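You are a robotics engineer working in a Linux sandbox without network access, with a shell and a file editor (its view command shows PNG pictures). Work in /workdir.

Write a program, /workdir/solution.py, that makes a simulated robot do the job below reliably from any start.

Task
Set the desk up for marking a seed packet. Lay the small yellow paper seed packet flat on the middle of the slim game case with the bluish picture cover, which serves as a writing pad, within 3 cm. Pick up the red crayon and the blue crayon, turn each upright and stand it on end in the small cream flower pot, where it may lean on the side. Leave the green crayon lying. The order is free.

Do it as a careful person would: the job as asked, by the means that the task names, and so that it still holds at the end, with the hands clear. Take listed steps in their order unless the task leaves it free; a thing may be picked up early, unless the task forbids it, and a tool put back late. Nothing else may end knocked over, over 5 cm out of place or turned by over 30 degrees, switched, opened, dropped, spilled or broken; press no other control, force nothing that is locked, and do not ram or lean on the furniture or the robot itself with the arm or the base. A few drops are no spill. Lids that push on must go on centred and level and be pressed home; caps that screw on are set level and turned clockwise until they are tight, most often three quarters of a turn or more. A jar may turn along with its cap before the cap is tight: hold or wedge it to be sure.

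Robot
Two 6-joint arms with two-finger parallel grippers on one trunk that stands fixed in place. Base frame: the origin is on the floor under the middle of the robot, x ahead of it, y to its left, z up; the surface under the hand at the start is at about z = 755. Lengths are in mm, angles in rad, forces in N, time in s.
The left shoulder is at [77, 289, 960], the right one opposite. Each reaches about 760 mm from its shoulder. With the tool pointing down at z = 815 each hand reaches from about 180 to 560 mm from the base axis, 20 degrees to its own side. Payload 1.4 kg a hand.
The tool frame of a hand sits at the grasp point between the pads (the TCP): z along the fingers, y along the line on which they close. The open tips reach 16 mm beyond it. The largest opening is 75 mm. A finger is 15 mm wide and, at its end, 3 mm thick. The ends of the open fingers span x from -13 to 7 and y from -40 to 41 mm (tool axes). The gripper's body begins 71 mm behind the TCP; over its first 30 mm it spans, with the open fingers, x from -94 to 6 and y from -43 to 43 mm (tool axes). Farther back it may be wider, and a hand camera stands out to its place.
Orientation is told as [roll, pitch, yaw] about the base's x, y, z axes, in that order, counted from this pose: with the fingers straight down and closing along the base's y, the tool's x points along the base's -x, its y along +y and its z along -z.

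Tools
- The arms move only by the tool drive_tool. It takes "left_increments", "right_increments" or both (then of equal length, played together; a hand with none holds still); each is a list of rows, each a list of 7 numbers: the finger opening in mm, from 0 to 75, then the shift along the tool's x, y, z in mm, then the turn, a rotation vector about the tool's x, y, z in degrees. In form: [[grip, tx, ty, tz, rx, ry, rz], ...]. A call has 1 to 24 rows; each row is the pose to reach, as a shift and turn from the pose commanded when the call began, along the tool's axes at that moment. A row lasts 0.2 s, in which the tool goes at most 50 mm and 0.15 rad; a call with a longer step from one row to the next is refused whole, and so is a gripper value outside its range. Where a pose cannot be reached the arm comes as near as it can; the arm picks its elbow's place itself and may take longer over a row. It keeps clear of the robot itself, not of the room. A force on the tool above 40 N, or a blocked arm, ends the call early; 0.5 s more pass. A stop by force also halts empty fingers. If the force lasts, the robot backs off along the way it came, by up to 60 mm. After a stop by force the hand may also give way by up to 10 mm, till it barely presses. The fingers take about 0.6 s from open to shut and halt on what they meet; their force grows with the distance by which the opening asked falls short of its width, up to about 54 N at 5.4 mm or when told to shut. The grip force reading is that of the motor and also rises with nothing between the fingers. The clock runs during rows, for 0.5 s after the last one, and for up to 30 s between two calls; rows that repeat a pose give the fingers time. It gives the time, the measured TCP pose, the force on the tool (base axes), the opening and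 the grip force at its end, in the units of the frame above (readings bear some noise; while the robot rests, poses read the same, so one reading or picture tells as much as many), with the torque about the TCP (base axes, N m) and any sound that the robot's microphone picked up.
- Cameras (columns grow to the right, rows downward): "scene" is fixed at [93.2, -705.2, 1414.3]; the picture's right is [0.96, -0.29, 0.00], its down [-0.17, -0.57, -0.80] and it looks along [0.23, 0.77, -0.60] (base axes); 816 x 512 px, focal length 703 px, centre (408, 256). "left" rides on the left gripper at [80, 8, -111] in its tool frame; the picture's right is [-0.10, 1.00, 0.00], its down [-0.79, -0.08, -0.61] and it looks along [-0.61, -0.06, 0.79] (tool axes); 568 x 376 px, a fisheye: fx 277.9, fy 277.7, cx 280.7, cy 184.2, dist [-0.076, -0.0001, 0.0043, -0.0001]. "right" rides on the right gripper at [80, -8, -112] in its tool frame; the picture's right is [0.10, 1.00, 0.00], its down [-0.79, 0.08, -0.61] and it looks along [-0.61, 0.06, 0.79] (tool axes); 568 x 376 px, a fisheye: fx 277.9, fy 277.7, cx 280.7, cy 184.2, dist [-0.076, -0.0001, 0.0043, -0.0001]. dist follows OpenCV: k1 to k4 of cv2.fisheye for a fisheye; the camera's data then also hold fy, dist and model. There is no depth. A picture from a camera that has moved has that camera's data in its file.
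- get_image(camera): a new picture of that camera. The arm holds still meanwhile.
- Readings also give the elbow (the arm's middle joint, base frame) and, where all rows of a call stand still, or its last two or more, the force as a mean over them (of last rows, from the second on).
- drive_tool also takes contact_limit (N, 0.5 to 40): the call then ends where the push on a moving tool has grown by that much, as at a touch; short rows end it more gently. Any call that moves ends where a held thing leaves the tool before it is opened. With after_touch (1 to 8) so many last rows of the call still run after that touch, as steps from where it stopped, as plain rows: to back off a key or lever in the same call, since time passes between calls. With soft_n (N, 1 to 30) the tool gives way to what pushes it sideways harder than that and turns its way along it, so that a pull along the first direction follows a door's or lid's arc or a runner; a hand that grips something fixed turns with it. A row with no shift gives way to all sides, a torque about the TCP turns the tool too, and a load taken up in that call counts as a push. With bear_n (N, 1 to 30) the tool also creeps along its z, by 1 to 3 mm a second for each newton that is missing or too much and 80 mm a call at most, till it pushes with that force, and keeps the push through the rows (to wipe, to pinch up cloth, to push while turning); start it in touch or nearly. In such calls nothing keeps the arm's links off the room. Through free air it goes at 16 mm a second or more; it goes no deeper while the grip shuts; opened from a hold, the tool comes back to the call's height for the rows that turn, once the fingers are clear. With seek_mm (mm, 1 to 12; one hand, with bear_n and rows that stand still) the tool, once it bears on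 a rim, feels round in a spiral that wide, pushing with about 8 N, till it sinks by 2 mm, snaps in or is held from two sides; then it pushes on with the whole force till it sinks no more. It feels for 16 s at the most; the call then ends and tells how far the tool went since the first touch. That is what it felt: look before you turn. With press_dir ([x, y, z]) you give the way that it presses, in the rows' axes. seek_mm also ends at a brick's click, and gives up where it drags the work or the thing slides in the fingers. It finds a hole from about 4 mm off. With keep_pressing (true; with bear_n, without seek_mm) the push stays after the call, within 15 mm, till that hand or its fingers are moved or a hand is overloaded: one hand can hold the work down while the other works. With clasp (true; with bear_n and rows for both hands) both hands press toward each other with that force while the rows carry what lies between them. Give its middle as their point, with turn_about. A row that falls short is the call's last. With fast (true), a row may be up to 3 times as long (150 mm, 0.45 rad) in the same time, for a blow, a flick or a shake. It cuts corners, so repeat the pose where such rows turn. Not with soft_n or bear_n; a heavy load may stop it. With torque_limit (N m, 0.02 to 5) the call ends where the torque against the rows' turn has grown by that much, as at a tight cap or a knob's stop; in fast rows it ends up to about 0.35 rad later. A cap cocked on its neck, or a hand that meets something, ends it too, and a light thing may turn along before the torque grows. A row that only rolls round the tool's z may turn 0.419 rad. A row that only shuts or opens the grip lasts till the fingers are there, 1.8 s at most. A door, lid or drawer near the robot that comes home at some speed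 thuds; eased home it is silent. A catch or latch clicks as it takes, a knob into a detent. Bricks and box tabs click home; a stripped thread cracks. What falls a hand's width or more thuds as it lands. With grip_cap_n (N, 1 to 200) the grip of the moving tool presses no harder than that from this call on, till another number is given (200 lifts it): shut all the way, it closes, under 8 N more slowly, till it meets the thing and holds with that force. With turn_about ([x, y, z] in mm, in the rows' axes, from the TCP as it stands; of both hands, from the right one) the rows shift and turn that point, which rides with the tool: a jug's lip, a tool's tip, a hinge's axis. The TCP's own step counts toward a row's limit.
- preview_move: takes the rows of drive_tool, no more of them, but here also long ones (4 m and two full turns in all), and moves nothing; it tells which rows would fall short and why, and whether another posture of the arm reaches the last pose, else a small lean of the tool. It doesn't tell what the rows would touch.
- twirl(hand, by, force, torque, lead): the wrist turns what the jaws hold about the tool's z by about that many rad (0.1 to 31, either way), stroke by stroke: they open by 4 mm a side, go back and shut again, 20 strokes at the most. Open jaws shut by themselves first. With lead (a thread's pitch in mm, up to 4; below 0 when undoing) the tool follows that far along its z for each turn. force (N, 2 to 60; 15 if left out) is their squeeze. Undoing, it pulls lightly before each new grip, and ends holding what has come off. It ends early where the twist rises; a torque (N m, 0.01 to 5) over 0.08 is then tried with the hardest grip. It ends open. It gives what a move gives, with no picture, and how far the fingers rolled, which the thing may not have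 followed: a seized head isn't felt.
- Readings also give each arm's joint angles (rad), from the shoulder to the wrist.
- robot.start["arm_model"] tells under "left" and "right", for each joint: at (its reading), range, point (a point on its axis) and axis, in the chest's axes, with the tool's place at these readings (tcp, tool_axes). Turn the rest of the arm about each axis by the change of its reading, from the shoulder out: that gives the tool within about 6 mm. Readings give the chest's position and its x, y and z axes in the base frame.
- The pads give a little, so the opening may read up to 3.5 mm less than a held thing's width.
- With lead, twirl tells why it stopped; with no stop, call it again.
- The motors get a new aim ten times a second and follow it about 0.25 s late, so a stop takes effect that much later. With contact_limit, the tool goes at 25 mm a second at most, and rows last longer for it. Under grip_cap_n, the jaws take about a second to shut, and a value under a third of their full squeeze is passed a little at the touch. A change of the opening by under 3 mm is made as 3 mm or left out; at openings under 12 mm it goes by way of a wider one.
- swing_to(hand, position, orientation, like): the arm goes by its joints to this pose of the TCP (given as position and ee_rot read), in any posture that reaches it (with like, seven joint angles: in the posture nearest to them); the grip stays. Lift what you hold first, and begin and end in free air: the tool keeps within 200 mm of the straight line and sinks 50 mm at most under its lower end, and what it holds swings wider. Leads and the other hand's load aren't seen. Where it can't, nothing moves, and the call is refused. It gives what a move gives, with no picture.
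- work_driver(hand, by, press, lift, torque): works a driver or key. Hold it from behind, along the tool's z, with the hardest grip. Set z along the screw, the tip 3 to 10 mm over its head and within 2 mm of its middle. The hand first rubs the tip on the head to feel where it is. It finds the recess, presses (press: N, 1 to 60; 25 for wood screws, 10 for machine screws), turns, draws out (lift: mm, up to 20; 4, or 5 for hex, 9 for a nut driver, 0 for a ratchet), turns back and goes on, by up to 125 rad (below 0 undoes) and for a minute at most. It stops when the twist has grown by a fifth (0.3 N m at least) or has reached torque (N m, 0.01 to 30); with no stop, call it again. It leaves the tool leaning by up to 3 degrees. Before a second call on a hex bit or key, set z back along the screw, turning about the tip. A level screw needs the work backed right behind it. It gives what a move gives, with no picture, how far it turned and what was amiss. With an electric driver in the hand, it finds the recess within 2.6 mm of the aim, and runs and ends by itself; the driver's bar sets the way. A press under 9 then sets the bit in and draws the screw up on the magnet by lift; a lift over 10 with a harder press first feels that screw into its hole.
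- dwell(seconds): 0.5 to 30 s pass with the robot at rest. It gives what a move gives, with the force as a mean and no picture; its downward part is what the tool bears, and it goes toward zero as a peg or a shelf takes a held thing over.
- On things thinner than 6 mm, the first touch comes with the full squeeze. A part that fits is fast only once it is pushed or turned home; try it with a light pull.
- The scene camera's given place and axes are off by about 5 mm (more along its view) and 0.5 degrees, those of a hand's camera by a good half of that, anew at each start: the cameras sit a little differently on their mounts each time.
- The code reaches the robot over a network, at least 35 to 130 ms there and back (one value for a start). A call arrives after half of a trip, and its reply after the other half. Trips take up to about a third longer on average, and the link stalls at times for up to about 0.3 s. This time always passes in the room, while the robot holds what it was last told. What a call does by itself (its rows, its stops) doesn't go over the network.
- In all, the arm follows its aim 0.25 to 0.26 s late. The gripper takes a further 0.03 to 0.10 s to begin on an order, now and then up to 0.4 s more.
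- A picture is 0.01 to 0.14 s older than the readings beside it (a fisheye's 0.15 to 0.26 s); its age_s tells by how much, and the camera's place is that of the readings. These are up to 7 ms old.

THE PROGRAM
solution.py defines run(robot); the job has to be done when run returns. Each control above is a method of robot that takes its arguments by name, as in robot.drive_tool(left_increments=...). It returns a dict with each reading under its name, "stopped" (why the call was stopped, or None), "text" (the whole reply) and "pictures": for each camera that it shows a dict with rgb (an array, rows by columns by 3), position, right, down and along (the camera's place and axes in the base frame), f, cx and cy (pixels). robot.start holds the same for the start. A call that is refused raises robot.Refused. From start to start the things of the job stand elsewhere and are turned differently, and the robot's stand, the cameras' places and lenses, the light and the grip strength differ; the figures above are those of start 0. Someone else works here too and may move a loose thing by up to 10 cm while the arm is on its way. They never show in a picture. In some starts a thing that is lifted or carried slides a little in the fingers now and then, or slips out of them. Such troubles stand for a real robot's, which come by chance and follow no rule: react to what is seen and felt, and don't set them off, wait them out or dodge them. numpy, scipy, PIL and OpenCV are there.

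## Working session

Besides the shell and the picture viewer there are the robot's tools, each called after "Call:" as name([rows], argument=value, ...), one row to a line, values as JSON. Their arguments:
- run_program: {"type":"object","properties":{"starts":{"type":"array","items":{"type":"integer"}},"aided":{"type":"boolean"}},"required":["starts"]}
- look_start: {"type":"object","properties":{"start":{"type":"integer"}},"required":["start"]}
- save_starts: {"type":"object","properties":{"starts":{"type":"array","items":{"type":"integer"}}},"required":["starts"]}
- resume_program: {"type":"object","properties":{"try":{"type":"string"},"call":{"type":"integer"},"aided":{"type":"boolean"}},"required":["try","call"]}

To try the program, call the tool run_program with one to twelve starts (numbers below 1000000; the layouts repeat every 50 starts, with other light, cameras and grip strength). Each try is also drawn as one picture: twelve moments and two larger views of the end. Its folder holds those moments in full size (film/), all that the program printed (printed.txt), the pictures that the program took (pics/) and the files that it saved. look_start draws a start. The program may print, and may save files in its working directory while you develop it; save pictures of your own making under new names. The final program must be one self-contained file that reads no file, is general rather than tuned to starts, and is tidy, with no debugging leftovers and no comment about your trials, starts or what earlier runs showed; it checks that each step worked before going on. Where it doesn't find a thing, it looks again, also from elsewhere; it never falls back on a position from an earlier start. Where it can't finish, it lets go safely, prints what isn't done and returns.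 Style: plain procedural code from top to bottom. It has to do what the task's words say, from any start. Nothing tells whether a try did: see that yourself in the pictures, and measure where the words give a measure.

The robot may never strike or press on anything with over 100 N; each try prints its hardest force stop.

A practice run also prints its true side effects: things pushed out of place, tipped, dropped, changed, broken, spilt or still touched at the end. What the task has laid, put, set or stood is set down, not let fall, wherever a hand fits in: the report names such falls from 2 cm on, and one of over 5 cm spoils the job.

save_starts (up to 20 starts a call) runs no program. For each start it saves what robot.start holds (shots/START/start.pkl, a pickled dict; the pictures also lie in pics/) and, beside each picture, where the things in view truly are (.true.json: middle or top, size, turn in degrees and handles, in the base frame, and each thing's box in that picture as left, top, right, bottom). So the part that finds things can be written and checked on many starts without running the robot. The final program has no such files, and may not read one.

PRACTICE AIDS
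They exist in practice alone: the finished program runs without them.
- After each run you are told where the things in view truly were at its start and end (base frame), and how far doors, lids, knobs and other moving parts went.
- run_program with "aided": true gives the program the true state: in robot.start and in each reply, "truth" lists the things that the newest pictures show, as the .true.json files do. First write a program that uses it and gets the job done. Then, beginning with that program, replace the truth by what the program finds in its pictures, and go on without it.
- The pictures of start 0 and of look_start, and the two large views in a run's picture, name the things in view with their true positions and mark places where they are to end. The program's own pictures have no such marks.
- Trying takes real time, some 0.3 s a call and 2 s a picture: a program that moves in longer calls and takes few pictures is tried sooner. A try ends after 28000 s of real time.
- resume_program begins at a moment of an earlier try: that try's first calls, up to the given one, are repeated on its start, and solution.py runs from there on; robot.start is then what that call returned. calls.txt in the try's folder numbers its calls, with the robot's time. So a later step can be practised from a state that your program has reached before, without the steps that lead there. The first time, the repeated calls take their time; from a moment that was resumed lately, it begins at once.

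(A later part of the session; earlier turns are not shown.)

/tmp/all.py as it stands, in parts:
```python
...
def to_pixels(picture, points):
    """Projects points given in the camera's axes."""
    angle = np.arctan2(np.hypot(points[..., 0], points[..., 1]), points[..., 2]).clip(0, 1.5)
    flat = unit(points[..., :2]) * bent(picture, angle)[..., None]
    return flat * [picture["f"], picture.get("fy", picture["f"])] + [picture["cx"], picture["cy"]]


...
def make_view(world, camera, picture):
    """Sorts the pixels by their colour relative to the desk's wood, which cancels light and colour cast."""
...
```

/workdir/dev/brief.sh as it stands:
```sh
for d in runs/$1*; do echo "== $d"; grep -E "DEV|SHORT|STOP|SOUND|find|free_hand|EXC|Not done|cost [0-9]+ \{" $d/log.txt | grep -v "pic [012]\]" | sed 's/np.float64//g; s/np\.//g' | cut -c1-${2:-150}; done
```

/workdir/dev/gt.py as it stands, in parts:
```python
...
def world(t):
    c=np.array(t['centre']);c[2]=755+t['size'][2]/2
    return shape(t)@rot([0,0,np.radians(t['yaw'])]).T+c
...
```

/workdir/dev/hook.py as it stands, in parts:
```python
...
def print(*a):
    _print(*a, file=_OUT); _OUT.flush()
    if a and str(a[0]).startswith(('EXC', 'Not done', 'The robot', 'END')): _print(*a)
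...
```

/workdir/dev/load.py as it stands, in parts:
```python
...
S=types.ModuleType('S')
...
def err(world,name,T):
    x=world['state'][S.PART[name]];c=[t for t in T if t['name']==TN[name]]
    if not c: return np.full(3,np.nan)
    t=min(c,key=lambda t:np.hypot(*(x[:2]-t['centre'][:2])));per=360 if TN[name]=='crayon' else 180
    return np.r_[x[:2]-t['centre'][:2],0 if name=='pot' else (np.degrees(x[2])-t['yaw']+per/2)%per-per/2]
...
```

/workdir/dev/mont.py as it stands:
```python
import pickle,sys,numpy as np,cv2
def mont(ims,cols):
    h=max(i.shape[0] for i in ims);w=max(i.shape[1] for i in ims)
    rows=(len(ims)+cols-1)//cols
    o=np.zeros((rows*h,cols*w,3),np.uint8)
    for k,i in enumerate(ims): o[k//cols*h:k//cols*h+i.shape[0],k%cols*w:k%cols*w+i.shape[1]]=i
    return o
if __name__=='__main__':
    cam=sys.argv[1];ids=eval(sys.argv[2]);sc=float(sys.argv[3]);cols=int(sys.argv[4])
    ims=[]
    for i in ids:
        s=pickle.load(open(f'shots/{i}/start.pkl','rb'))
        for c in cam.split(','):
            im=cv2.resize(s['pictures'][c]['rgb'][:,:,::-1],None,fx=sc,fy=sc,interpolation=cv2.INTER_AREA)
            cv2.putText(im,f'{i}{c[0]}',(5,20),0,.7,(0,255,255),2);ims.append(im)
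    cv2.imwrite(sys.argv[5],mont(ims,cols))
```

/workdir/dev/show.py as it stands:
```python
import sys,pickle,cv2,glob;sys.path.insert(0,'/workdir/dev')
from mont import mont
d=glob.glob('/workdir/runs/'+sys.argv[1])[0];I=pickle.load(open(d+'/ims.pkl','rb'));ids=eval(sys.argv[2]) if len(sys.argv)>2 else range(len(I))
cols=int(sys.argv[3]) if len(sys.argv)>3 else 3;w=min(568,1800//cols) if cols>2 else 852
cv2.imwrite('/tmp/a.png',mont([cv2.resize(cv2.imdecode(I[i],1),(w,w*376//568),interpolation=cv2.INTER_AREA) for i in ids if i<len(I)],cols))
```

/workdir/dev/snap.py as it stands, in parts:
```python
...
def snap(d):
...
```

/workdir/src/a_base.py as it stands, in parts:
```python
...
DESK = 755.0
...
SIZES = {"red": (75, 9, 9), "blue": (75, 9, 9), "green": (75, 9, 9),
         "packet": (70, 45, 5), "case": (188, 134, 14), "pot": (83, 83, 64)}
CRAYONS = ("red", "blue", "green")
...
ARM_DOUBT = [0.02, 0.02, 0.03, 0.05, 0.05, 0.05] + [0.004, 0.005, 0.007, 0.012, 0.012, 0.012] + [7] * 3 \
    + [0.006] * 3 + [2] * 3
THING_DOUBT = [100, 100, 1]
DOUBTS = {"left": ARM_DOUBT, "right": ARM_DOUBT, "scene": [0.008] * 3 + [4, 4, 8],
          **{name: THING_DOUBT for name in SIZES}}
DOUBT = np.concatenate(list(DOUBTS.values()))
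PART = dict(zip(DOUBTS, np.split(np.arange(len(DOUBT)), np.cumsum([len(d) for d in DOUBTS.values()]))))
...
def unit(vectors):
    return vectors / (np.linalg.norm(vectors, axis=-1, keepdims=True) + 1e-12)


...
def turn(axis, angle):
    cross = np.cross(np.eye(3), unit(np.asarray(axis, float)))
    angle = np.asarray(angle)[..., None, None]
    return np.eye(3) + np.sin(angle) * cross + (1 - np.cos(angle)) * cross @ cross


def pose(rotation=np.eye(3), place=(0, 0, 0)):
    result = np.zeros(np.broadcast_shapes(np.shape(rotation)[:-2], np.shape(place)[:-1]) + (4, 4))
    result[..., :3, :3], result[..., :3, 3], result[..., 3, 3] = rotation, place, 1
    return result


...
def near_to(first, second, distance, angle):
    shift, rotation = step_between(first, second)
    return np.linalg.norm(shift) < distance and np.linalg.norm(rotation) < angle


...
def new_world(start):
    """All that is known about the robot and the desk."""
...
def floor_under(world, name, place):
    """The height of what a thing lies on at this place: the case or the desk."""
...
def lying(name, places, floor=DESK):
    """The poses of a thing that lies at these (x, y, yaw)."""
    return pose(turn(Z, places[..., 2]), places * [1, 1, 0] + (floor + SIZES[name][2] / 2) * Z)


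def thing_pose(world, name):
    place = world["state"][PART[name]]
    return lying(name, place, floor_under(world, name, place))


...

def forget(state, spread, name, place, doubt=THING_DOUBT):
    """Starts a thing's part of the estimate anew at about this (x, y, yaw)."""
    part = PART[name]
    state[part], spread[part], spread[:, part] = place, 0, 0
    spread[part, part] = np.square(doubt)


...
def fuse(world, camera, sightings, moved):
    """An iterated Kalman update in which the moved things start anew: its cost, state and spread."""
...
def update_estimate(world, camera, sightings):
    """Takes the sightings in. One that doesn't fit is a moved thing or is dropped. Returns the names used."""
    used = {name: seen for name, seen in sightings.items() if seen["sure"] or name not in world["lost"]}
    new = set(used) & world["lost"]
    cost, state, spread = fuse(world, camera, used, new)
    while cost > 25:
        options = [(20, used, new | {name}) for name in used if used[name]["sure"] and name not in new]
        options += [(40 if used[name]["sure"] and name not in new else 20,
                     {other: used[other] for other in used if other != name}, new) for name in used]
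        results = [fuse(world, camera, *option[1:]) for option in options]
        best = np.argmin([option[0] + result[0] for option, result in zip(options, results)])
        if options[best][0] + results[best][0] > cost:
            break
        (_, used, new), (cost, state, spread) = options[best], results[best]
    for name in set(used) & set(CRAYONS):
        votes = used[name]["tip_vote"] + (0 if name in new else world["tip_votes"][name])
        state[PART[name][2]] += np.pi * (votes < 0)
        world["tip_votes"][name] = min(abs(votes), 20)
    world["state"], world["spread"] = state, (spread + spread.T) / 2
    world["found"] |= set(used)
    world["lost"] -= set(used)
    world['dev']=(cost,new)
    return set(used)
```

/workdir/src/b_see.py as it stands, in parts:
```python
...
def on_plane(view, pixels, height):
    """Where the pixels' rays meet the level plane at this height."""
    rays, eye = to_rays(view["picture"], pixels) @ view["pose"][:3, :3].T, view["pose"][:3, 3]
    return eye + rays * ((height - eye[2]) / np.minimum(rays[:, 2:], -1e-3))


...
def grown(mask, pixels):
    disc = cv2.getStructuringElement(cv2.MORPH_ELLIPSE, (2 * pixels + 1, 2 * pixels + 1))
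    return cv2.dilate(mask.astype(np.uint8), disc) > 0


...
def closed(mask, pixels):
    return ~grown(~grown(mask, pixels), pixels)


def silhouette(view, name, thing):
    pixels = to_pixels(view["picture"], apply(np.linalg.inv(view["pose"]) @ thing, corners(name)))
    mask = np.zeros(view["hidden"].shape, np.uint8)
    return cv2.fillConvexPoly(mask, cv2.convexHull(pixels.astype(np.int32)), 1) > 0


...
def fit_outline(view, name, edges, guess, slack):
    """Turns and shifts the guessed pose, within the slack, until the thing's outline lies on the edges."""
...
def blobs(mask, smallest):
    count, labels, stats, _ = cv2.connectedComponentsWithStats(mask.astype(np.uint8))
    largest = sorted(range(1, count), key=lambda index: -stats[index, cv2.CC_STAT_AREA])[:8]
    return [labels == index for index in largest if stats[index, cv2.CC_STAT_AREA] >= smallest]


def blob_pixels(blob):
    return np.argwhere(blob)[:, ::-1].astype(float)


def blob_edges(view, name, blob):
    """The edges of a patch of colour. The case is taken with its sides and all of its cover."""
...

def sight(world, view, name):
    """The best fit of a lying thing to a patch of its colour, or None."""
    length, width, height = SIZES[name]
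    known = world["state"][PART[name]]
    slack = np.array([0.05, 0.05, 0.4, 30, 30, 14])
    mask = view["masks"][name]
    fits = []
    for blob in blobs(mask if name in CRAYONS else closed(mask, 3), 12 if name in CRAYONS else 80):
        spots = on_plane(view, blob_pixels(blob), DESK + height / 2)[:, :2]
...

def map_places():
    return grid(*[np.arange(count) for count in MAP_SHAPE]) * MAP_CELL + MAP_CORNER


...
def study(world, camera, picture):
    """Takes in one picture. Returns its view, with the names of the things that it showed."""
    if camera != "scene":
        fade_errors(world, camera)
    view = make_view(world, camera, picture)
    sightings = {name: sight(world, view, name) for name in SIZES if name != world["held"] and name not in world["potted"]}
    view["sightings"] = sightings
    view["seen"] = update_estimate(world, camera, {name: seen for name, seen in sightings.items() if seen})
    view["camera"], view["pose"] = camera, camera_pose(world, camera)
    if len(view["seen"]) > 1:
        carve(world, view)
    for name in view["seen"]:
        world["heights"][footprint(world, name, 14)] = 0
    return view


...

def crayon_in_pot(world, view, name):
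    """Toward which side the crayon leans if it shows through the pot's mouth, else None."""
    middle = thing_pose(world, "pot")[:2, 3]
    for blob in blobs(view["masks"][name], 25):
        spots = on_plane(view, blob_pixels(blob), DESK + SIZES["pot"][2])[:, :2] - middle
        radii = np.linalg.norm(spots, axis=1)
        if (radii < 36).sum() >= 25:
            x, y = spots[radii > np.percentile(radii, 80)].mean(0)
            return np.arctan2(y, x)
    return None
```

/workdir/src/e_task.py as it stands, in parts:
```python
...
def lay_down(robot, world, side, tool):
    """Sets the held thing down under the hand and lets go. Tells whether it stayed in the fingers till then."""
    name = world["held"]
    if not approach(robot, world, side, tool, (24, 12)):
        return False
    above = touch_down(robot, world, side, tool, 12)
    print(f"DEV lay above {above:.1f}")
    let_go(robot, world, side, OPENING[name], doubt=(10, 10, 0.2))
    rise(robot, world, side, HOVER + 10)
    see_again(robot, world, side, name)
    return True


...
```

View /tmp/a.png

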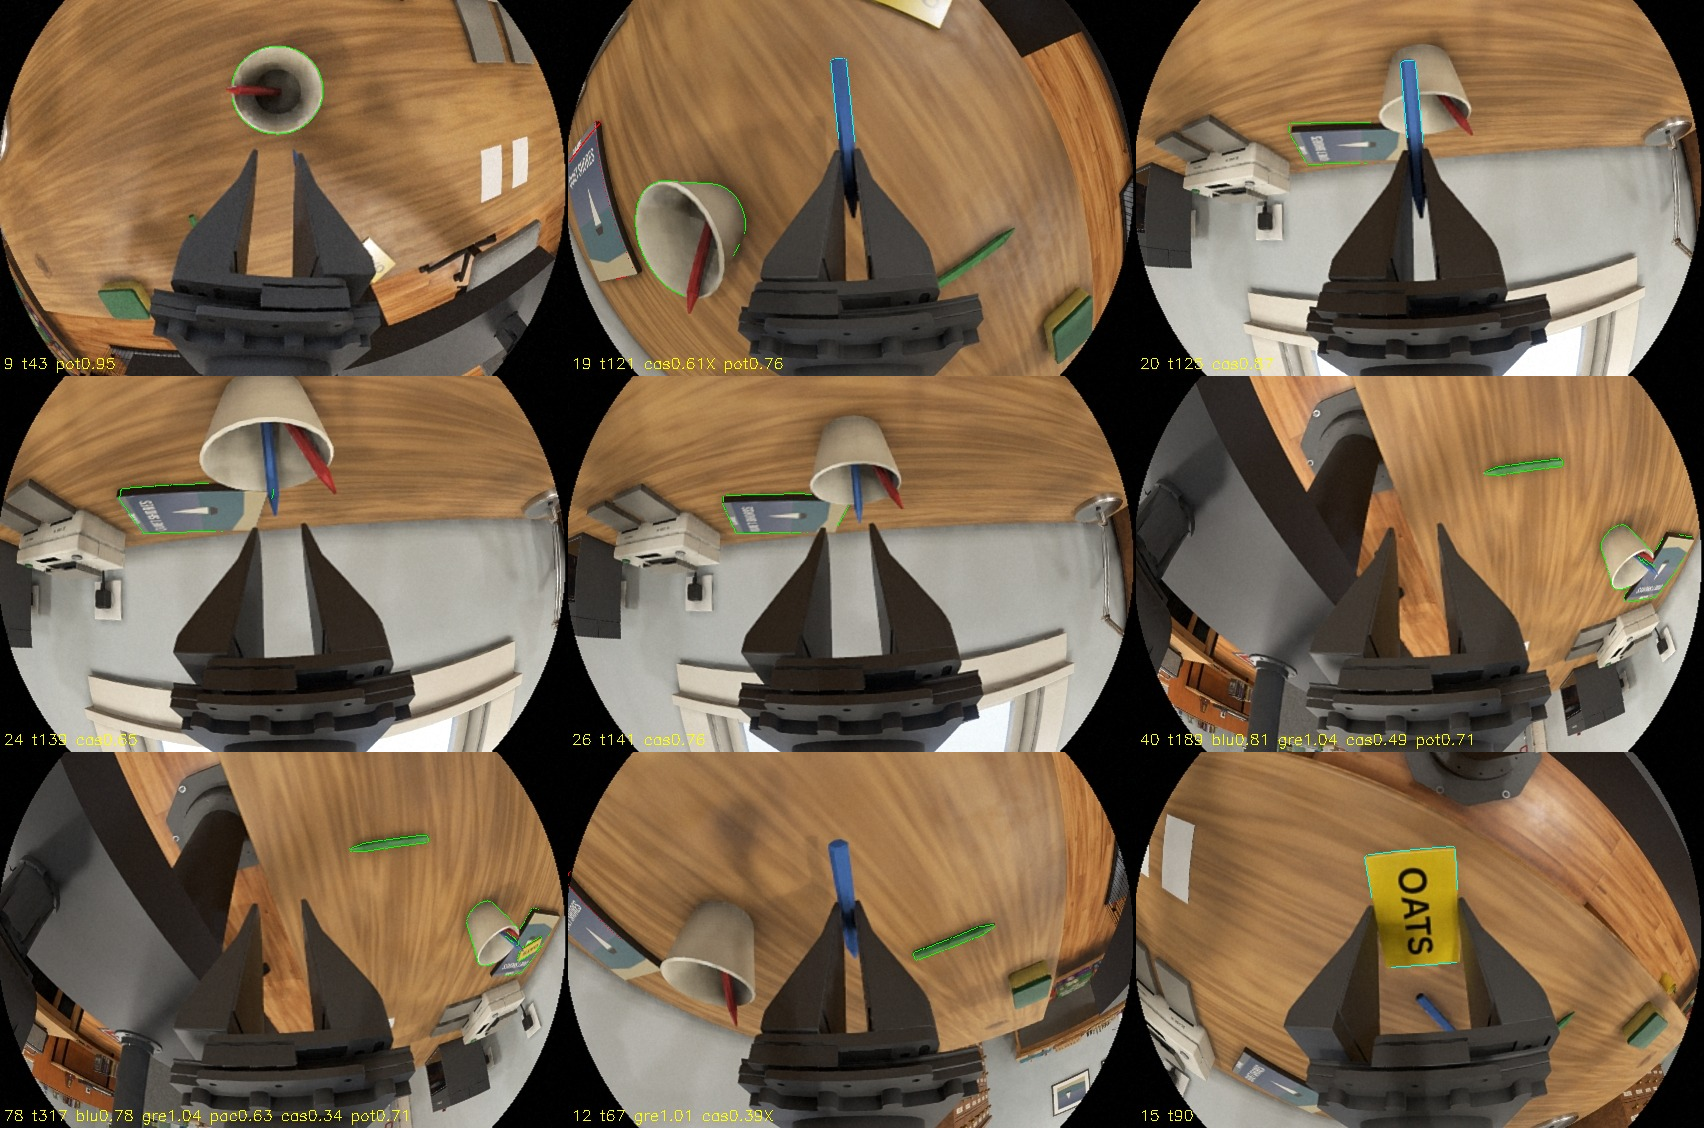

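```bash
cd /workdir && cp -r src src_009 && python3 - <<'E'
import re
p='src/a_base.py';s=open(p).read()
s=s.replace('''THING_DOUBT = [100, 100, 1]
DOUBTS = {"left": ARM_DOUBT, "right": ARM_DOUBT, "scene": [0.008] * 3 + [4, 4, 8],
          **{name: THING_DOUBT for name in SIZES}}''','''DOUBTS = {"left": ARM_DOUBT, "right": ARM_DOUBT, "scene": [0.008] * 3 + [4, 4, 8],
          **{name: [100, 100, 0.001 if name == "pot" else 1] for name in SIZES}}''')
s=s.replace('''def forget(state, spread, name, place, doubt=THING_DOUBT):
    """Starts a thing's part of the estimate anew at about this (x, y, yaw)."""
    part = PART[name]
    state[part], spread[part], spread[:, part] = place, 0, 0
    spread[part, part] = np.square(doubt)
''','''def forget(state, spread, name, place, share=1.0):
    """Starts a thing's part of the estimate anew at about this (x, y, yaw), with a share of the first doubt."""
    part = PART[name]
    state[part], spread[part], spread[:, part] = place, 0, 0
    spread[part, part] = (share * DOUBT[part]) ** 2
''')
a=s.index('    while cost > 25:');b=s.index('    for name in set(used) & set(CRAYONS):')
s=s[:a]+'''    while cost > 30:
        options = [(used, new | {name}) if used[name]["sure"] and name not in new
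                   else ({other: used[other] for other in used if other != name}, new) for name in used]
        results = [fuse(world, camera, *option) for option in options]
        best = np.argmin([result[0] for result in results])
        (used, new), (cost, state, spread) = options[best], results[best]
'''+s[b:]
open(p,'w').write(s)

p='src/b_see.py';s=open(p).read()
a=s.index('def sight(');b=s.index('def map_places')
s=s[:a]+'''def candidates(world, view, name):
    """Patches of a thing's colour, each with a guess of its (x, y, yaw): where it was, and wherever the size fits."""
    length, _, height = SIZES[name]
    known = world["state"][PART[name]]
    mask = view["masks"][name] if name in CRAYONS else closed(view["masks"][name], 3)
    smallest = 12 if name in CRAYONS else 80
    found = []
    if name in world["found"]:
        patch = mask & grown(silhouette(view, name, thing_pose(world, name)), 14)
        found += [(patch, known)] * int(patch.sum() >= smallest)
    for blob in blobs(mask, smallest):
        spots = on_plane(view, blob_pixels(blob), DESK + height / 2)[:, :2]
        (x, y), extent, angle = cv2.minAreaRect(spots.astype(np.float32))
        if 120 < x < 850 and abs(y) < 560 and 0.3 * length < max(extent) < 1.6 * length + 2 * height:
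            yaw = np.radians(angle) + np.pi / 2 * (extent[1] > extent[0])
            for yaw in {"pot": [0], "case": [yaw, yaw + np.pi / 2]}.get(name, [yaw]):
                found.append((blob, np.array([x, y, yaw + np.pi * np.round((known[2] - yaw) / np.pi)])))
    return found


def sight(world, view, name):
    """The best fit of a lying thing to a patch of its colour, or None. Only a sure fit may lie far from the last."""
    slack = np.array([0.05, 0.05, 0.001 if name == "pot" else 0.4, 30, 30, 14])
    best, best_score = None, 0
    for patch, guess in candidates(world, view, name):
        edges = blob_edges(view, name, patch)
        if len(edges[0]) < 20:
            continue
        guessed = lying(name, guess, floor_under(world, name, guess))
        fit = fit_outline(view, name, edges, guessed, slack)
        if name in CRAYONS:
            fit["tip_vote"] = fit_outline(view, name, edges, guessed @ pose(turn(Z, np.pi)), slack)["error"] - fit["error"]
        steepness = unit(view["pose"][:3, 3] - fit["pose"][:3, 3])[2]
        fit["steep"] = steepness
        fit["sure"] = fit["cover"] > {"case": 0.5, "pot": 0.6}.get(name, 0.75) and fit["strain"] < 2.2
        stayed = name in world["found"] and near_to(fit["pose"], thing_pose(world, name), 50, 0.3)
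        score = fit["cover"] - 0.05 * fit["strain"] + 0.15 * stayed
        if (fit["sure"] or stayed) and fit["cover"] > 0.3 and fit["strain"] < 4 and score > best_score \\
                and (fit["share"] > 0.6 or name == "case"):
            best, best_score = fit, score
    return best


def look_into_pot(view, pot, name):
    """Toward which side a crayon leans that shows through the pot's mouth, else None.

    Its pixels are taken out of the view's mask, since they aren't those of a lying crayon.
    """
    toward = None
    for blob in blobs(view["masks"][name], 12):
        spots = on_plane(view, blob_pixels(blob), pot[2, 3] + SIZES["pot"][2] / 2)[:, :2] - pot[:2, 3]
        radii = np.linalg.norm(spots, axis=1)
        if (radii < 34).sum() >= 12:
            view["masks"][name] &= ~blob
            x, y = spots[radii >= np.percentile(radii, 80)].mean(0)
            toward = np.arctan2(y, x) if toward is None else toward
    return toward


'''+s[b:]
a=s.index('    sightings = {name: sight(world, view, name) for name in SIZES if');b=s.index('    view["camera"], view["pose"] = camera')
s=s[:a]+'''    sightings = {"pot": sight(world, view, "pot")}
    pot = sightings["pot"]["pose"] if sightings["pot"] else thing_pose(world, "pot")
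    leaning = {name: look_into_pot(view, pot, name) for name in ("red", "blue") if name != world["held"]}
    sightings.update({name: sight(world, view, name) for name in SIZES if name not in ("pot", world["held"], *world["potted"])})
    view["sightings"] = sightings
    view["seen"] = update_estimate(world, camera, {name: seen for name, seen in sightings.items() if seen})
    view["in_pot"] = {name: toward for name, toward in leaning.items() if toward is not None}
'''+s[b:]
s=s[:s.index('\n\ndef crayon_in_pot')]
open(p,'w').write(s)
E
cat > dev/t_reg.py <<'E'
"""regression on logged pictures: python3 dev/t_reg.py 'glob' [v]"""
from load import *
from snap import snap
import copy,os,time
from multiprocessing import Pool
def one(d):
    out=[];n=os.path.basename(d)
    for i,(w,c,p,T) in enumerate(snap(n)):
        w=copy.deepcopy(w);P=S.PART['pot'][2]
        for k,v in S.new_world(pickle.load(open('/workdir/shots/0/start.pkl','rb'))).items(): w.setdefault(k,v)
        w['state'][P]=0;w['spread'][P]=0;w['spread'][:,P]=0;w['spread'][P,P]=1e-6
        lost=set(w['lost']);t0=time.process_time()
        v=S.study(w,c,p);line=''
        for k,s in v['sightings'].items():
            if not s: continue
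            e=err({'state':dict.fromkeys([0])} and w,k,T) if T and k in v['seen'] else np.zeros(3)
            bad=np.hypot(*e[:2])>28 or abs(e[2])>8
            line+=f" {k[:3]}{s['cover']:.2f}{'!' if s['sure'] else ''}{'' if k in v['seen'] else 'X'}{'M' if k in w['dev'][1]-lost else ''}"+(f" BAD{e} st{s['strain']:.1f} el{s['steep']:.2f}" if bad else '')
        out.append(f"{n} {i} {c[0]} held={w['held']} cost {w['dev'][0]:.0f}{line} {({k:round(np.degrees(x)) for k,x in v['in_pot'].items()} or '')} {time.process_time()-t0:.1f}s")
    return out
if __name__=='__main__':
    ds=[d for g in sys.argv[1].split(',') for d in sorted(glob.glob('/workdir/runs/'+g))]
    with Pool(2) as P: R=sum(P.map(one,ds,1),[])
    open('/tmp/reg.txt','w').write('\n'.join(R)+'\n');print(len(R),'pictures')
    for l in R:
        if 'BAD' in l or 'X' in l or 'M' in l: print(l)
E
OMP_NUM_THREADS=1 OPENBLAS_NUM_THREADS=1 python3 dev/t_reg.py '009*'
```

```text
Traceback (most recent call last):
  File "/workdir/dev/t_reg.py", line 2, in <module>
    from load import *
  File "/workdir/dev/load.py", line 4, in <module>
    exec(compile(''.join(open(f).read() for f in sorted(glob.glob('/workdir/src/*.py'))),'/tmp/all.py','exec'),S.__dict__)
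    ~~~~^^^^^^^^^^^^^^^^^^^^^^^^^^^^^^^^^^^^^^^^^^^^^^^^^^^^^^^^^^^^^^^^^^^^^^^^^^^^^^^^^^^^^^^^^^^^^^^^^^^^^^^^^^^^^^^^^^
  File "/tmp/all.py", line 943, in <module>
    return True
    
NameError: name 'THING_DOUBT' is not defined
```

```bash
cd /workdir && sed -i 's/doubt=THING_DOUBT/doubt=1.0/; s/doubt=(10, 10, 0.2)/doubt=0.15/' src/e_task.py && export OMP_NUM_THREADS=1 OPENBLAS_NUM_THREADS=1 && time python3 dev/t_reg.py '009*' | cut -c1-220
```

```text
209 pictures
009_start0 0 s held=None cost -5 pot0.91! red1.05! blu1.03! gre0.92! BAD[   3.3   16.4 -177.4] st0.5 el0.57 pac0.87! cas0.69!  0.2s
009_start0 1 l held=None cost 13 pot0.85! red0.92!M blu1.00! gre1.04! pac0.81! cas0.38  0.3s
009_start0 2 r held=None cost 4 pot0.87! red1.04! blu0.98! gre0.42X pac0.66 cas0.43  0.3s
009_start0 13 r held=None cost 0 pot0.30 red0.62 gre0.83!M BAD[ -11.2   -0.1 -179.7] st0.5 el0.52 pac0.89!  0.2s
009_start0 27 s held=red cost 3 pot0.80! gre0.80! BAD[  1.9   1.  179.7] st0.2 el0.58 pac1.14! cas0.95! {'blue': 38} 0.2s
009_start0 28 r held=red cost 14 pot0.40 gre0.76! BAD[   0.1    0.4 -179.7] st0.5 el0.60 {'blue': 52} 0.1s
009_start3 21 s held=blue cost -1 pot1.05! gre1.05! pac0.95! cas0.95!M {'red': 78} 0.2s
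009_start3 69 r held=None cost 9 pot0.77! gre0.89! BAD[-160.3  122.9  111.4] st0.5 el0.35 pac0.92! cas0.88! {'red': 80, 'blue': 33} 0.1s
009_start3 82 r held=None cost 7 pot0.78! gre0.89! BAD[-160.2  122.9  111.3] st0.6 el0.29 pac0.91! cas0.76! {'red': 83, 'blue': 47} 0.1s
009_start3 95 r held=None cost 7 pot0.74! gre0.86! BAD[-160.5  122.8  111.3] st0.4 el0.35 pac0.91! cas0.83! {'red': 80, 'blue': 33} 0.1s
009_start3 109 r held=None cost 4 pot0.77! gre0.62 BAD[-160.5  122.8  111.2] st0.4 el0.36 pac0.93! cas0.88! {'red': 80, 'blue': 30} 0.1s
009_start6 12 l held=None cost 7 blu0.88!M BAD[-6.6 54.6  7.7] st0.3 el0.99 pac0.59 cas0.95!  0.2s
009_start6 13 l held=None cost 3 blu0.87!M pac0.61 cas0.94!  0.2s
009_start8 3 s held=None cost 6 pot1.01! red0.90! blu1.06! gre0.98! BAD[ 48.9 -48.7 -82.6] st0.2 el0.86 pac0.98! cas1.09!  0.3s
009_start8 15 s held=None cost -1 pot0.58X red0.88! gre1.00! pac0.37 cas1.11! {'blue': -20} 0.2s
real	0m14.678s
user	0m27.592s
sys	0m0.869s
```

```bash
cd /workdir && cut -c1-170 /tmp/reg.txt | grep -E "start3" | sed 's/009_start3 //; s/held=None//' | head -48; grep -E "start0" /tmp/reg.txt | sed 's/009_start0 //; s/held=None//' | cut -c1-150;
```

```text
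0 s  cost -3 pot1.04! red0.96! blu1.02! gre1.04! pac0.99! cas0.97!  0.2s
1 l  cost 19 pot0.54 red1.03! blu0.80! gre1.05! pac0.81!  0.2s
2 r  cost 12 pot0.54 red0.80! blu1.06! gre0.98! pac0.98!  0.2s
3 s  cost 6 pot1.03! red0.95! blu1.00! gre1.03! pac0.36 cas0.95!  0.2s
4 r  cost 9 pot0.35 red1.03! blu0.83! gre0.83!  0.2s
5 r held=red cost 1 pot0.31 blu0.79! gre0.83!  0.1s
6 r held=red cost 7 pot0.86! blu1.09! gre1.02! pac0.68 cas0.34  0.2s
7 s held=red cost 0 pot0.97! blu1.00! gre1.03! pac0.36 cas0.97!  0.2s
8 r held=red cost 2 pot0.47 gre1.02!  0.1s
9 r  cost 0 pot0.95! {'red': 76} 0.1s
10 l  cost 0 blu1.07! gre0.96!  0.1s
11 l held=blue cost -1 gre0.92!  0.1s
12 l held=blue cost -3 pot0.89! gre1.01! cas0.37 {'red': 69} 0.1s
13 l  cost 2 pot0.86! blu1.06! gre0.86! cas0.37 {'red': 56} 0.2s
14 l  cost 1 pac1.10!  0.1s
15 l held=packet cost 0  0.0s
16 l held=packet cost 2 pot0.69! blu0.88! cas0.35 {'red': 103} 0.1s
17 l  cost 3 pot0.70! blu0.86! pac1.10! cas0.33 {'red': 83} 0.1s
18 l  cost 0 pot0.71! blu0.92! cas0.88! {'red': 168} 0.2s
19 l held=blue cost 1 pot0.75! cas0.66! {'red': 164} 0.2s
20 l held=blue cost 10 pot0.81! cas0.66! {'red': 51} 0.1s
21 s held=blue cost -1 pot1.05! gre1.05! pac0.95! cas0.95!M {'red': 78} 0.2s
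22 s held=blue cost -4 pot1.00! gre1.05! pac0.94! cas0.95! {'red': 77} 0.2s
23 l held=blue cost 21 pot0.47 cas0.88! {'red': 61} 0.1s
24 l  cost 22 pot0.60! cas0.65! {'red': 49, 'blue': -1} 0.1s
25 s  cost -3 pot0.97! gre1.05! pac0.94! cas0.95! {'red': 75, 'blue': -15} 0.2s
26 l  cost 2 pot0.78! cas0.76! {'red': 47, 'blue': 0} 0.1s
27 s  cost -2 pot0.98! gre1.05! pac0.95! cas0.95! {'red': 75, 'blue': -15} 0.2s
28 l  cost 0 pot0.79! cas0.76! {'red': 47, 'blue': 0} 0.1s
29 s  cost -2 pot0.98! gre1.05! pac0.95! cas0.95! {'red': 75, 'blue': -15} 0.2s
30 s  cost -2 pot0.98! gre1.06! pac0.95! cas0.95! {'red': 75, 'blue': -15} 0.2s
31 l  cost 5 pot0.91! gre1.01! pac0.43 cas0.41 {'red': 75, 'blue': -1} 0.1s
32 r  cost 8 pot0.72! gre0.98! pac1.00! cas0.52! {'red': 78, 'blue': 27} 0.1s
33 l  cost 1 pot0.30 gre0.88!  0.1s
34 r  cost 4 pot0.36 gre0.94! pac0.83!  0.1s
35 l  cost 0 pac1.06!  0.1s
36 r  cost 4 pac0.95! cas0.95!  0.1s
37 r  cost 0 cas0.84!  0.1s
38 r  cost 2 pot0.76! cas0.61! {'red': 75, 'blue': 21} 0.1s
39 l  cost 1 pot0.52 gre1.05! cas0.63! {'red': 82, 'blue': -15} 0.1s
40 l  cost 8 pot0.71! gre1.04! cas0.49 {'red': 51, 'blue': -19} 0.1s
41 l  cost 0 pot0.70! gre1.04! cas0.44 {'red': 41, 'blue': -20} 0.1s
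42 s  cost 0 pot0.97! gre1.05! pac0.68 cas0.95! {'red': 76, 'blue': -15} 0.2s
43 l  cost 0 pac1.05!  0.1s
44 s  cost -1 pot0.97! gre1.04! pac0.69 cas0.95! {'red': 76, 'blue': -15} 0.2s
45 l  cost 4 pot0.98! pac0.91! cas0.87! {'red': 80, 'blue': -33} 0.1s
46 r  cost 6 gre0.99! pac0.94!  0.1s
47 r held=packet cost -2 gre0.98!  0.1s
0 s  cost -5 pot0.91! red1.05! blu1.03! gre0.92! BAD[   3.3   16.4 -177.4] st0.5 el0.57 pac0.87! cas0.69!  0.2s
1 l  cost 13 pot0.85! red0.92!M blu1.00! gre1.04! pac0.81! cas0.38  0.3s
2 r  cost 4 pot0.87! red1.04! blu0.98! gre0.42X pac0.66 cas0.43  0.3s
3 s  cost 15 pot0.92! blu0.99! gre0.82! pac0.71  0.2s
4 l  cost 7 pot0.38 blu0.49 pac0.53  0.1s
5 s  cost 3 blu0.98! pac0.47  0.2s
6 r  cost 4 red0.93! pac0.60 cas0.43  0.1s
7 l  cost 5 pot0.79! blu0.87! cas0.37  0.1s
8 l held=blue cost 1 pot0.77!  0.1s
9 l held=blue cost 10 pot0.94! red0.70 gre0.93! pac0.56 cas0.68!  0.2s
10 s held=blue cost 2 pot0.87! gre0.81! pac0.65 cas0.31  0.2s
11 l held=blue cost 5 pot0.48 gre0.32 cas0.87!  0.1s
12 l  cost 5 pot0.96! gre0.79! cas0.79! {'blue': 30} 0.1s
13 r  cost 0 pot0.30 red0.62 gre0.83!M BAD[ -11.2   -0.1 -179.7] st0.5 el0.52 pac0.89!  0.2s
14 r held=packet cost 2 red0.64 gre0.88!  0.1s
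15 r held=packet cost 2 cas0.55!  0.1s
16 s held=packet cost 2 pot0.47 red1.04! cas0.82! {'blue': -89} 0.1s
17 r held=packet cost 3 cas0.56!  0.1s
18 r  cost 1 pac1.07! cas0.57!  0.1s
19 r  cost 1 pac1.06! cas0.71!  0.1s
20 r  cost 3 pot0.41 red1.03! gre0.62  0.1s
21 r held=red cost 1 pot0.44 gre0.64 {'blue': 41} 0.1s
22 r held=red cost 4 pot0.50 pac0.46 cas0.41 {'blue': -115} 0.1s
23 r  cost 3 pot0.45 red1.08! pac0.70 cas0.46 {'blue': -118} 0.1s
24 r  cost 3 pot0.38 red1.05! cas0.31 {'blue': 41} 0.1s
25 r held=red cost 2 pot0.42 {'blue': 21} 0.1s
26 r held=red cost -8 pot0.70! gre0.55 {'blue': 44} 0.1s
27 s held=red cost 3 pot0.80! gre0.80! BAD[  1.9   1.  179.7] st0.2 el0.58 pac1.14! cas0.95! {'blue': 38} 0.2s
28 r held=red cost 14 pot0.40 gre0.76! BAD[   0.1    0.4 -179.7] st0.5 el0.60 {'blue': 52} 0.1s
29 r  cost 13 pot0.92! gre0.99! {'red': 122, 'blue': 28} 0.1s
30 r  cost 2 pac1.04! cas0.70!  0.1s
31 l  cost 14 pot0.93! gre0.78! pac0.88! cas0.57! {'red': 124, 'blue': 27} 0.2s
```

```bash
cd /workdir && python3 dev/show.py 009_start0 "[0,1,2,4,13,27]" 3
```

```text
(no output)
```

View /tmp/a.png

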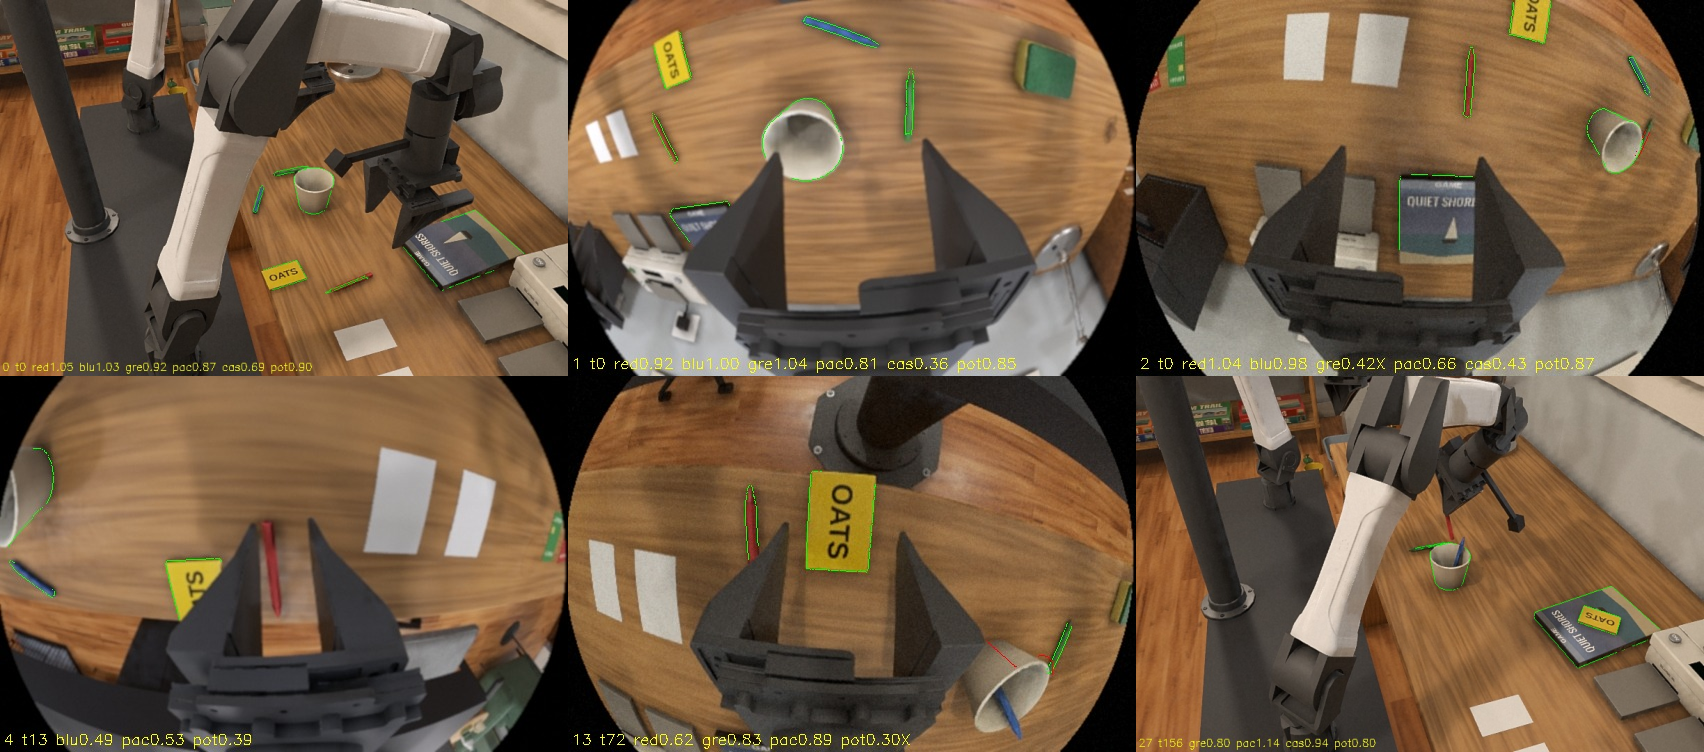

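```bash
cd /workdir && cat > /tmp/t2.py <<'E'
import sys;sys.path.insert(0,'/workdir/dev')
from load import *
from snap import snap
from mont import mont
import copy
def dbg(run,i,name):
    w,c,p,T=snap(run)[i];w=copy.deepcopy(w);w['state'][S.PART['pot'][2]]=0
    v=S.make_view(w,c,p);slack=np.array([0.05, 0.05, 0.001 if name == "pot" else 0.4, 30, 30, 14])
    o=p['rgb'][:,:,::-1].copy();m=np.zeros_like(o);m[v['masks']['wood']]=(0,80,160);m[v['masks']['ground']]=(120,120,120);m[v['masks'][name]]=(255,255,255)
    print(run,i,name,w['state'][S.PART[name]]*[1,1,57.3])
    for patch,g in S.candidates(w,v,name):
        e=S.blob_edges(v,name,patch)
        if len(e[0])<20: print('  few',g);continue
        f=S.fit_outline(v,name,e,S.lying(name,g),slack);print('  ',patch.sum(),g*[1,1,57.3],f['place']*[1,1,57.3],{k:round(float(f[k]),2) for k in('cover','share','strain')})
        for u in S.to_pixels(p,e[0]): cv2.circle(m,tuple(int(a) for a in u.round()),0,(0,255,0))
    return [cv2.resize(x,(852,564)) for x in(o,m)]
if __name__=='__main__':
    a=sys.argv[1:];cv2.imwrite('/tmp/a.png',mont(sum([dbg(a[k],int(a[k+1]),a[k+2]) for k in range(0,len(a),3)],[]),2))
E
cp /tmp/t2.py dev/dbg.py; python3 dev/dbg.py 009_start0 4 red 009_start3 23 pot
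```

```text
009_start0 4 red [ 381.5 -161.7 -170.7]
   295 [ 381.5 -161.7 -170.7] [ 370.8 -153.6 -160.5] {'cover': 0.11, 'share': 0.71, 'strain': 0.64}
   952 [ 298.7 -171.9 -171.1] [ 304.8 -170.2 -171. ] {'cover': 0.24, 'share': 1.0, 'strain': 0.27}
009_start3 23 pot [521.7  28.1   0. ]
   5328 [521.7  28.1   0. ] [528.2  26.2   0. ] {'cover': 0.47, 'share': 1.0, 'strain': 0.81}
   4993 [583.4  17.8   0. ] [530.4  25.8  -0. ] {'cover': 0.42, 'share': 1.0, 'strain': 1.91}
   1059 [742.8 -13.3   0. ] [811.4 -36.1   0. ] {'cover': 0.02, 'share': 0.12, 'strain': 3.56}
   335 [559.8  73.2   0. ] [540.7  30.   -0. ] {'cover': 0.06, 'share': 1.0, 'strain': 1.63}
   221 [757.  559.6   0. ] [744.1 585.    0. ] {'cover': 0.15, 'share': 0.53, 'strain': 1.21}
```

View /tmp/a.png

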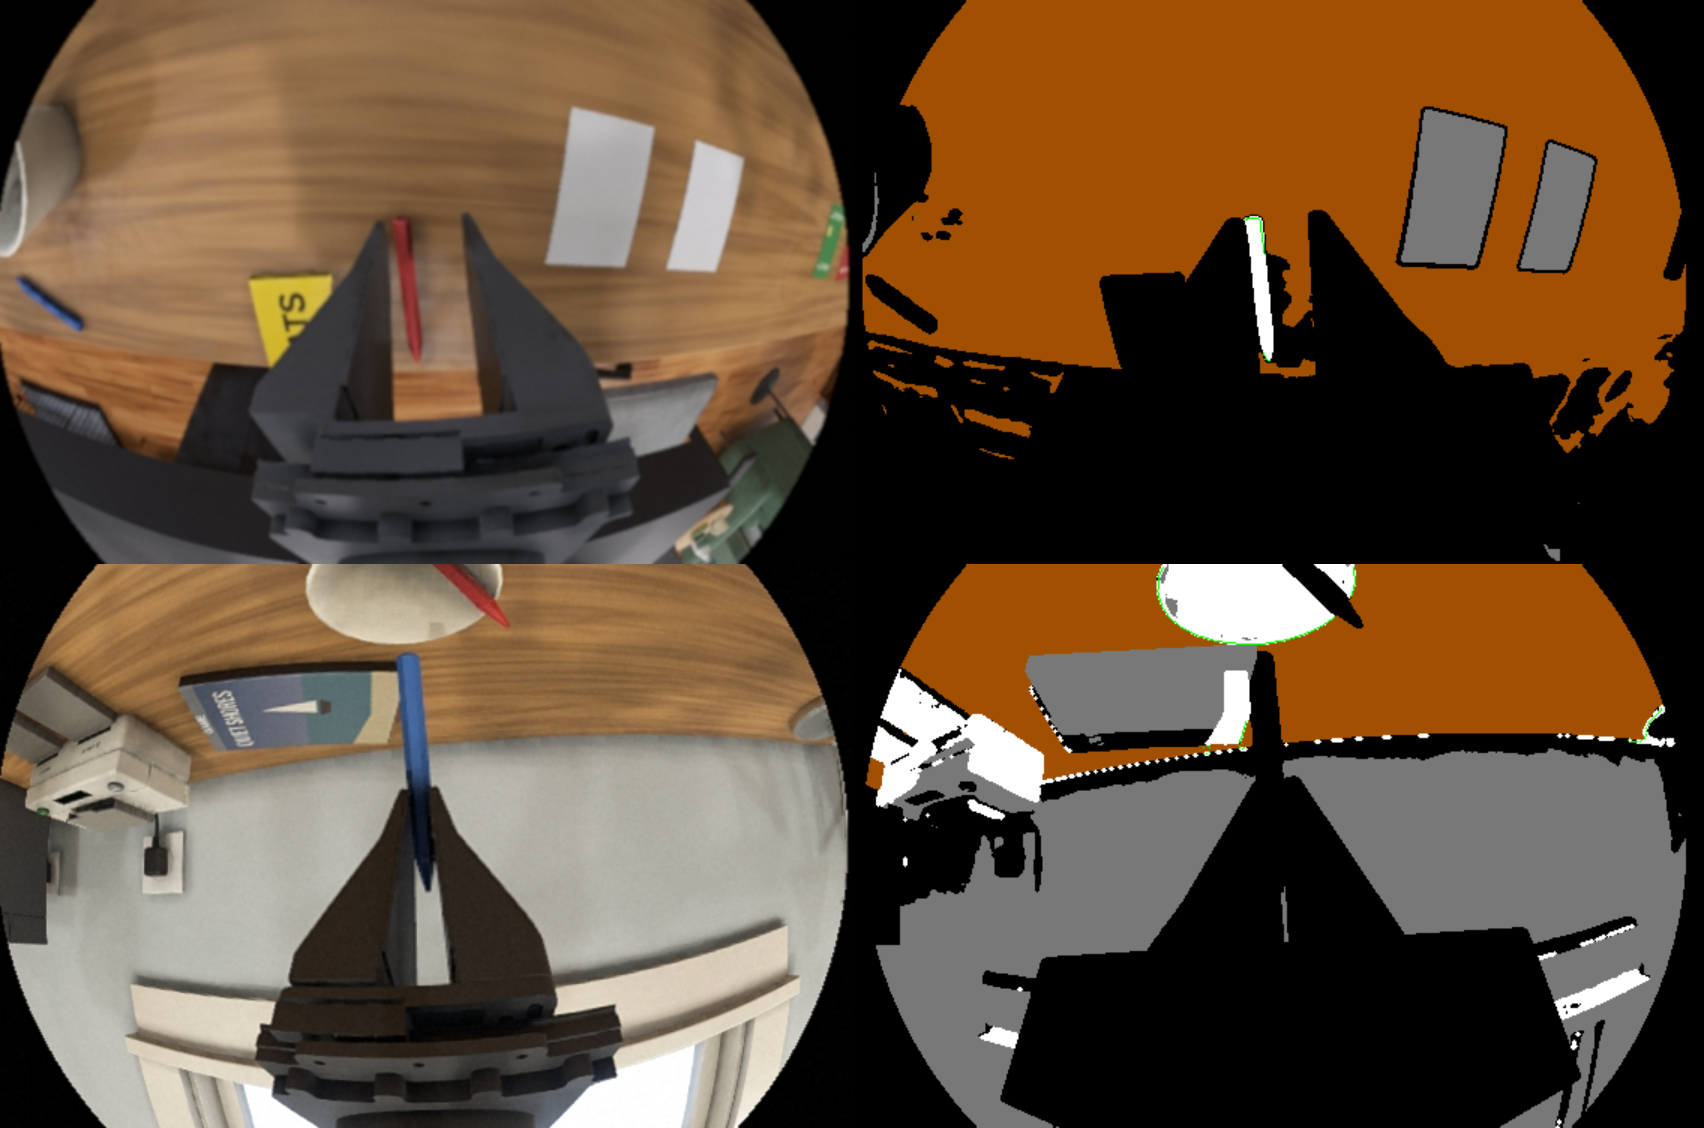

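```bash
cd /workdir && python3 - <<'E'
import sys;sys.path.insert(0,'dev')
from load import *
from snap import snap
w,c,p,T=snap('009_start0')[4];v=S.make_view(w,c,p);t=w['tones'][c]
rgb=cv2.GaussianBlur(p['rgb'].astype(np.float32),(0,0),.8)+4
np.set_printoptions(precision=2)
for x,y in[(285,180),(285,200),(290,220),(270,235),(300,235)]:
    r,g,b=rgb[y,x];print(x,y,np.array([np.log(r/g)-t[0],np.log(g/b)-t[1],np.log(r+g+b)-t[2]]))
E
grep -E "DEV plan|SHORT" runs/009_start8/log.txt | sed 's/np.float64//g; s/np\.//g' | cut -c1-220 | head -30; python3 dev/show.py 009_start8 "[0,3,21,22]" 2
```

```text
285 180 [-0.07 -0.17 -0.05]
285 200 [-0.11 -0.25  0.01]
290 220 [-0.07 -0.19  0.09]
270 235 [-0.05 -0.15  0.05]
300 235 [-0.09 -0.21  0.21]
DEV plan red ('left', False_) ((5.127559654957239), (2.222840964523183))
DEV plan blue ('left', True_) ((0.24579220821133824), (inf))
DEV plan packet None ((inf), (inf))
DEV plan red ('left', True_) ((0.0051041121495099305), (inf))
DEV plan packet None ((inf), (inf))
DEV plan packet ('right', True_) ((10.15177944760098), (12.637323977918292))
#91 t143 r travel<come_over<pick_up n24 [ 198.7 -288.   867.5] h22 t-4 l4.3 o62.1 g0.0 F[0.3, 0.0, 1.7]   SHORT (row 10: the arm would meet the robot's body; short by 4.0 mm and 0.10
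#92 t143 r travel<come_over<pick_up n4 [ 198.7 -288.   867.5] h22 t-4 l4.3 o62.1 g0.1 F[-1.4, 0.0, 1.4]   SHORT (row 1: the arm would meet the robot's body; short by 5.0 mm and 0.105
#93 t144 r travel<come_over<pick_up n19 [ 198.7 -288.   867.5] h22 t-4 l4.3 o62.1 g0.2 F[0.0, 0.2, 1.6]   SHORT (row 1: the arm would meet the robot's body; short by 5.0 mm and 0.122
DEV plan packet ('right', True_) ((11.65177944760098), (14.137323977918292))
#94 t146 r travel<come_over<pick_up n19 [ 198.7 -288.   867.5] h22 t-4 l4.3 o62.1 g0.0 F[-0.3, 0.7, 1.5]   SHORT (row 1: the arm would meet the robot's body; short by 5.0 mm and 0.122
#95 t147 r travel<come_over<pick_up n19 [ 198.7 -288.   867.5] h22 t-4 l4.3 o62.1 g0.1 F[-0.6, 1.1, 1.5]   SHORT (row 1: the arm would meet the robot's body; short by 5.0 mm and 0.122
DEV plan packet ('right', True_) ((13.15177944760098), (15.637323977918292))
#96 t149 r travel<come_over<pick_up n19 [ 198.7 -288.   867.5] h22 t-4 l4.3 o62.1 g0.0 F[-0.6, 0.5, 2.0]   SHORT (row 1: the arm would meet the robot's body; short by 5.0 mm and 0.122
#97 t150 r travel<come_over<pick_up n19 [ 198.7 -288.   867.5] h22 t-4 l4.3 o62.1 g0.1 F[-0.1, 0.3, 1.5]   SHORT (row 1: the arm would meet the robot's body; short by 4.0 mm and 0.122
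DEV plan packet ('right', True_) ((14.65177944760098), (17.137323977918292))
#98 t151 r travel<come_over<pick_up n19 [ 198.7 -288.   867.5] h22 t-4 l4.3 o62.1 g0.1 F[-0.6, 0.4, 1.1]   SHORT (row 1: the arm would meet the robot's body; short by 5.0 mm and 0.122
#99 t152 r travel<come_over<pick_up n19 [ 198.7 -288.   867.5] h22 t-4 l4.3 o62.1 g0.1 F[-0.1, 0.1, 1.5]   SHORT (row 1: the arm would meet the robot's body; short by 5.0 mm and 0.122
DEV plan packet ('right', True_) ((16.15177944760098), (18.637323977918292))
#100 t154 r travel<come_over<pick_up n19 [ 198.7 -288.   867.5] h22 t-4 l4.3 o62.1 g0.0 F[0.5, 0.4, 2.3]   SHORT (row 1: the arm would meet the robot's body; short by 5.0 mm and 0.122
#101 t155 r travel<come_over<pick_up n19 [ 198.7 -288.   867.5] h22 t-4 l4.3 o62.1 g0.0 F[0.2, 0.0, 1.8]   SHORT (row 1: the arm would meet the robot's body; short by 5.0 mm and 0.122
DEV plan packet ('right', True_) ((17.65177944760098), (20.137323977918292))
#102 t156 r travel<come_over<pick_up n19 [ 198.7 -288.   867.5] h22 t-4 l4.3 o62.1 g0.0 F[0.3, 0.3, 2.1]   SHORT (row 1: the arm would meet the robot's body; short by 4.0 mm and 0.122
#103 t157 r travel<come_over<pick_up n19 [ 198.7 -288.   867.5] h22 t-4 l4.3 o62.1 g0.0 F[-0.3, 0.6, 2.2]   SHORT (row 1: the arm would meet the robot's body; short by 5.0 mm and 0.122
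```

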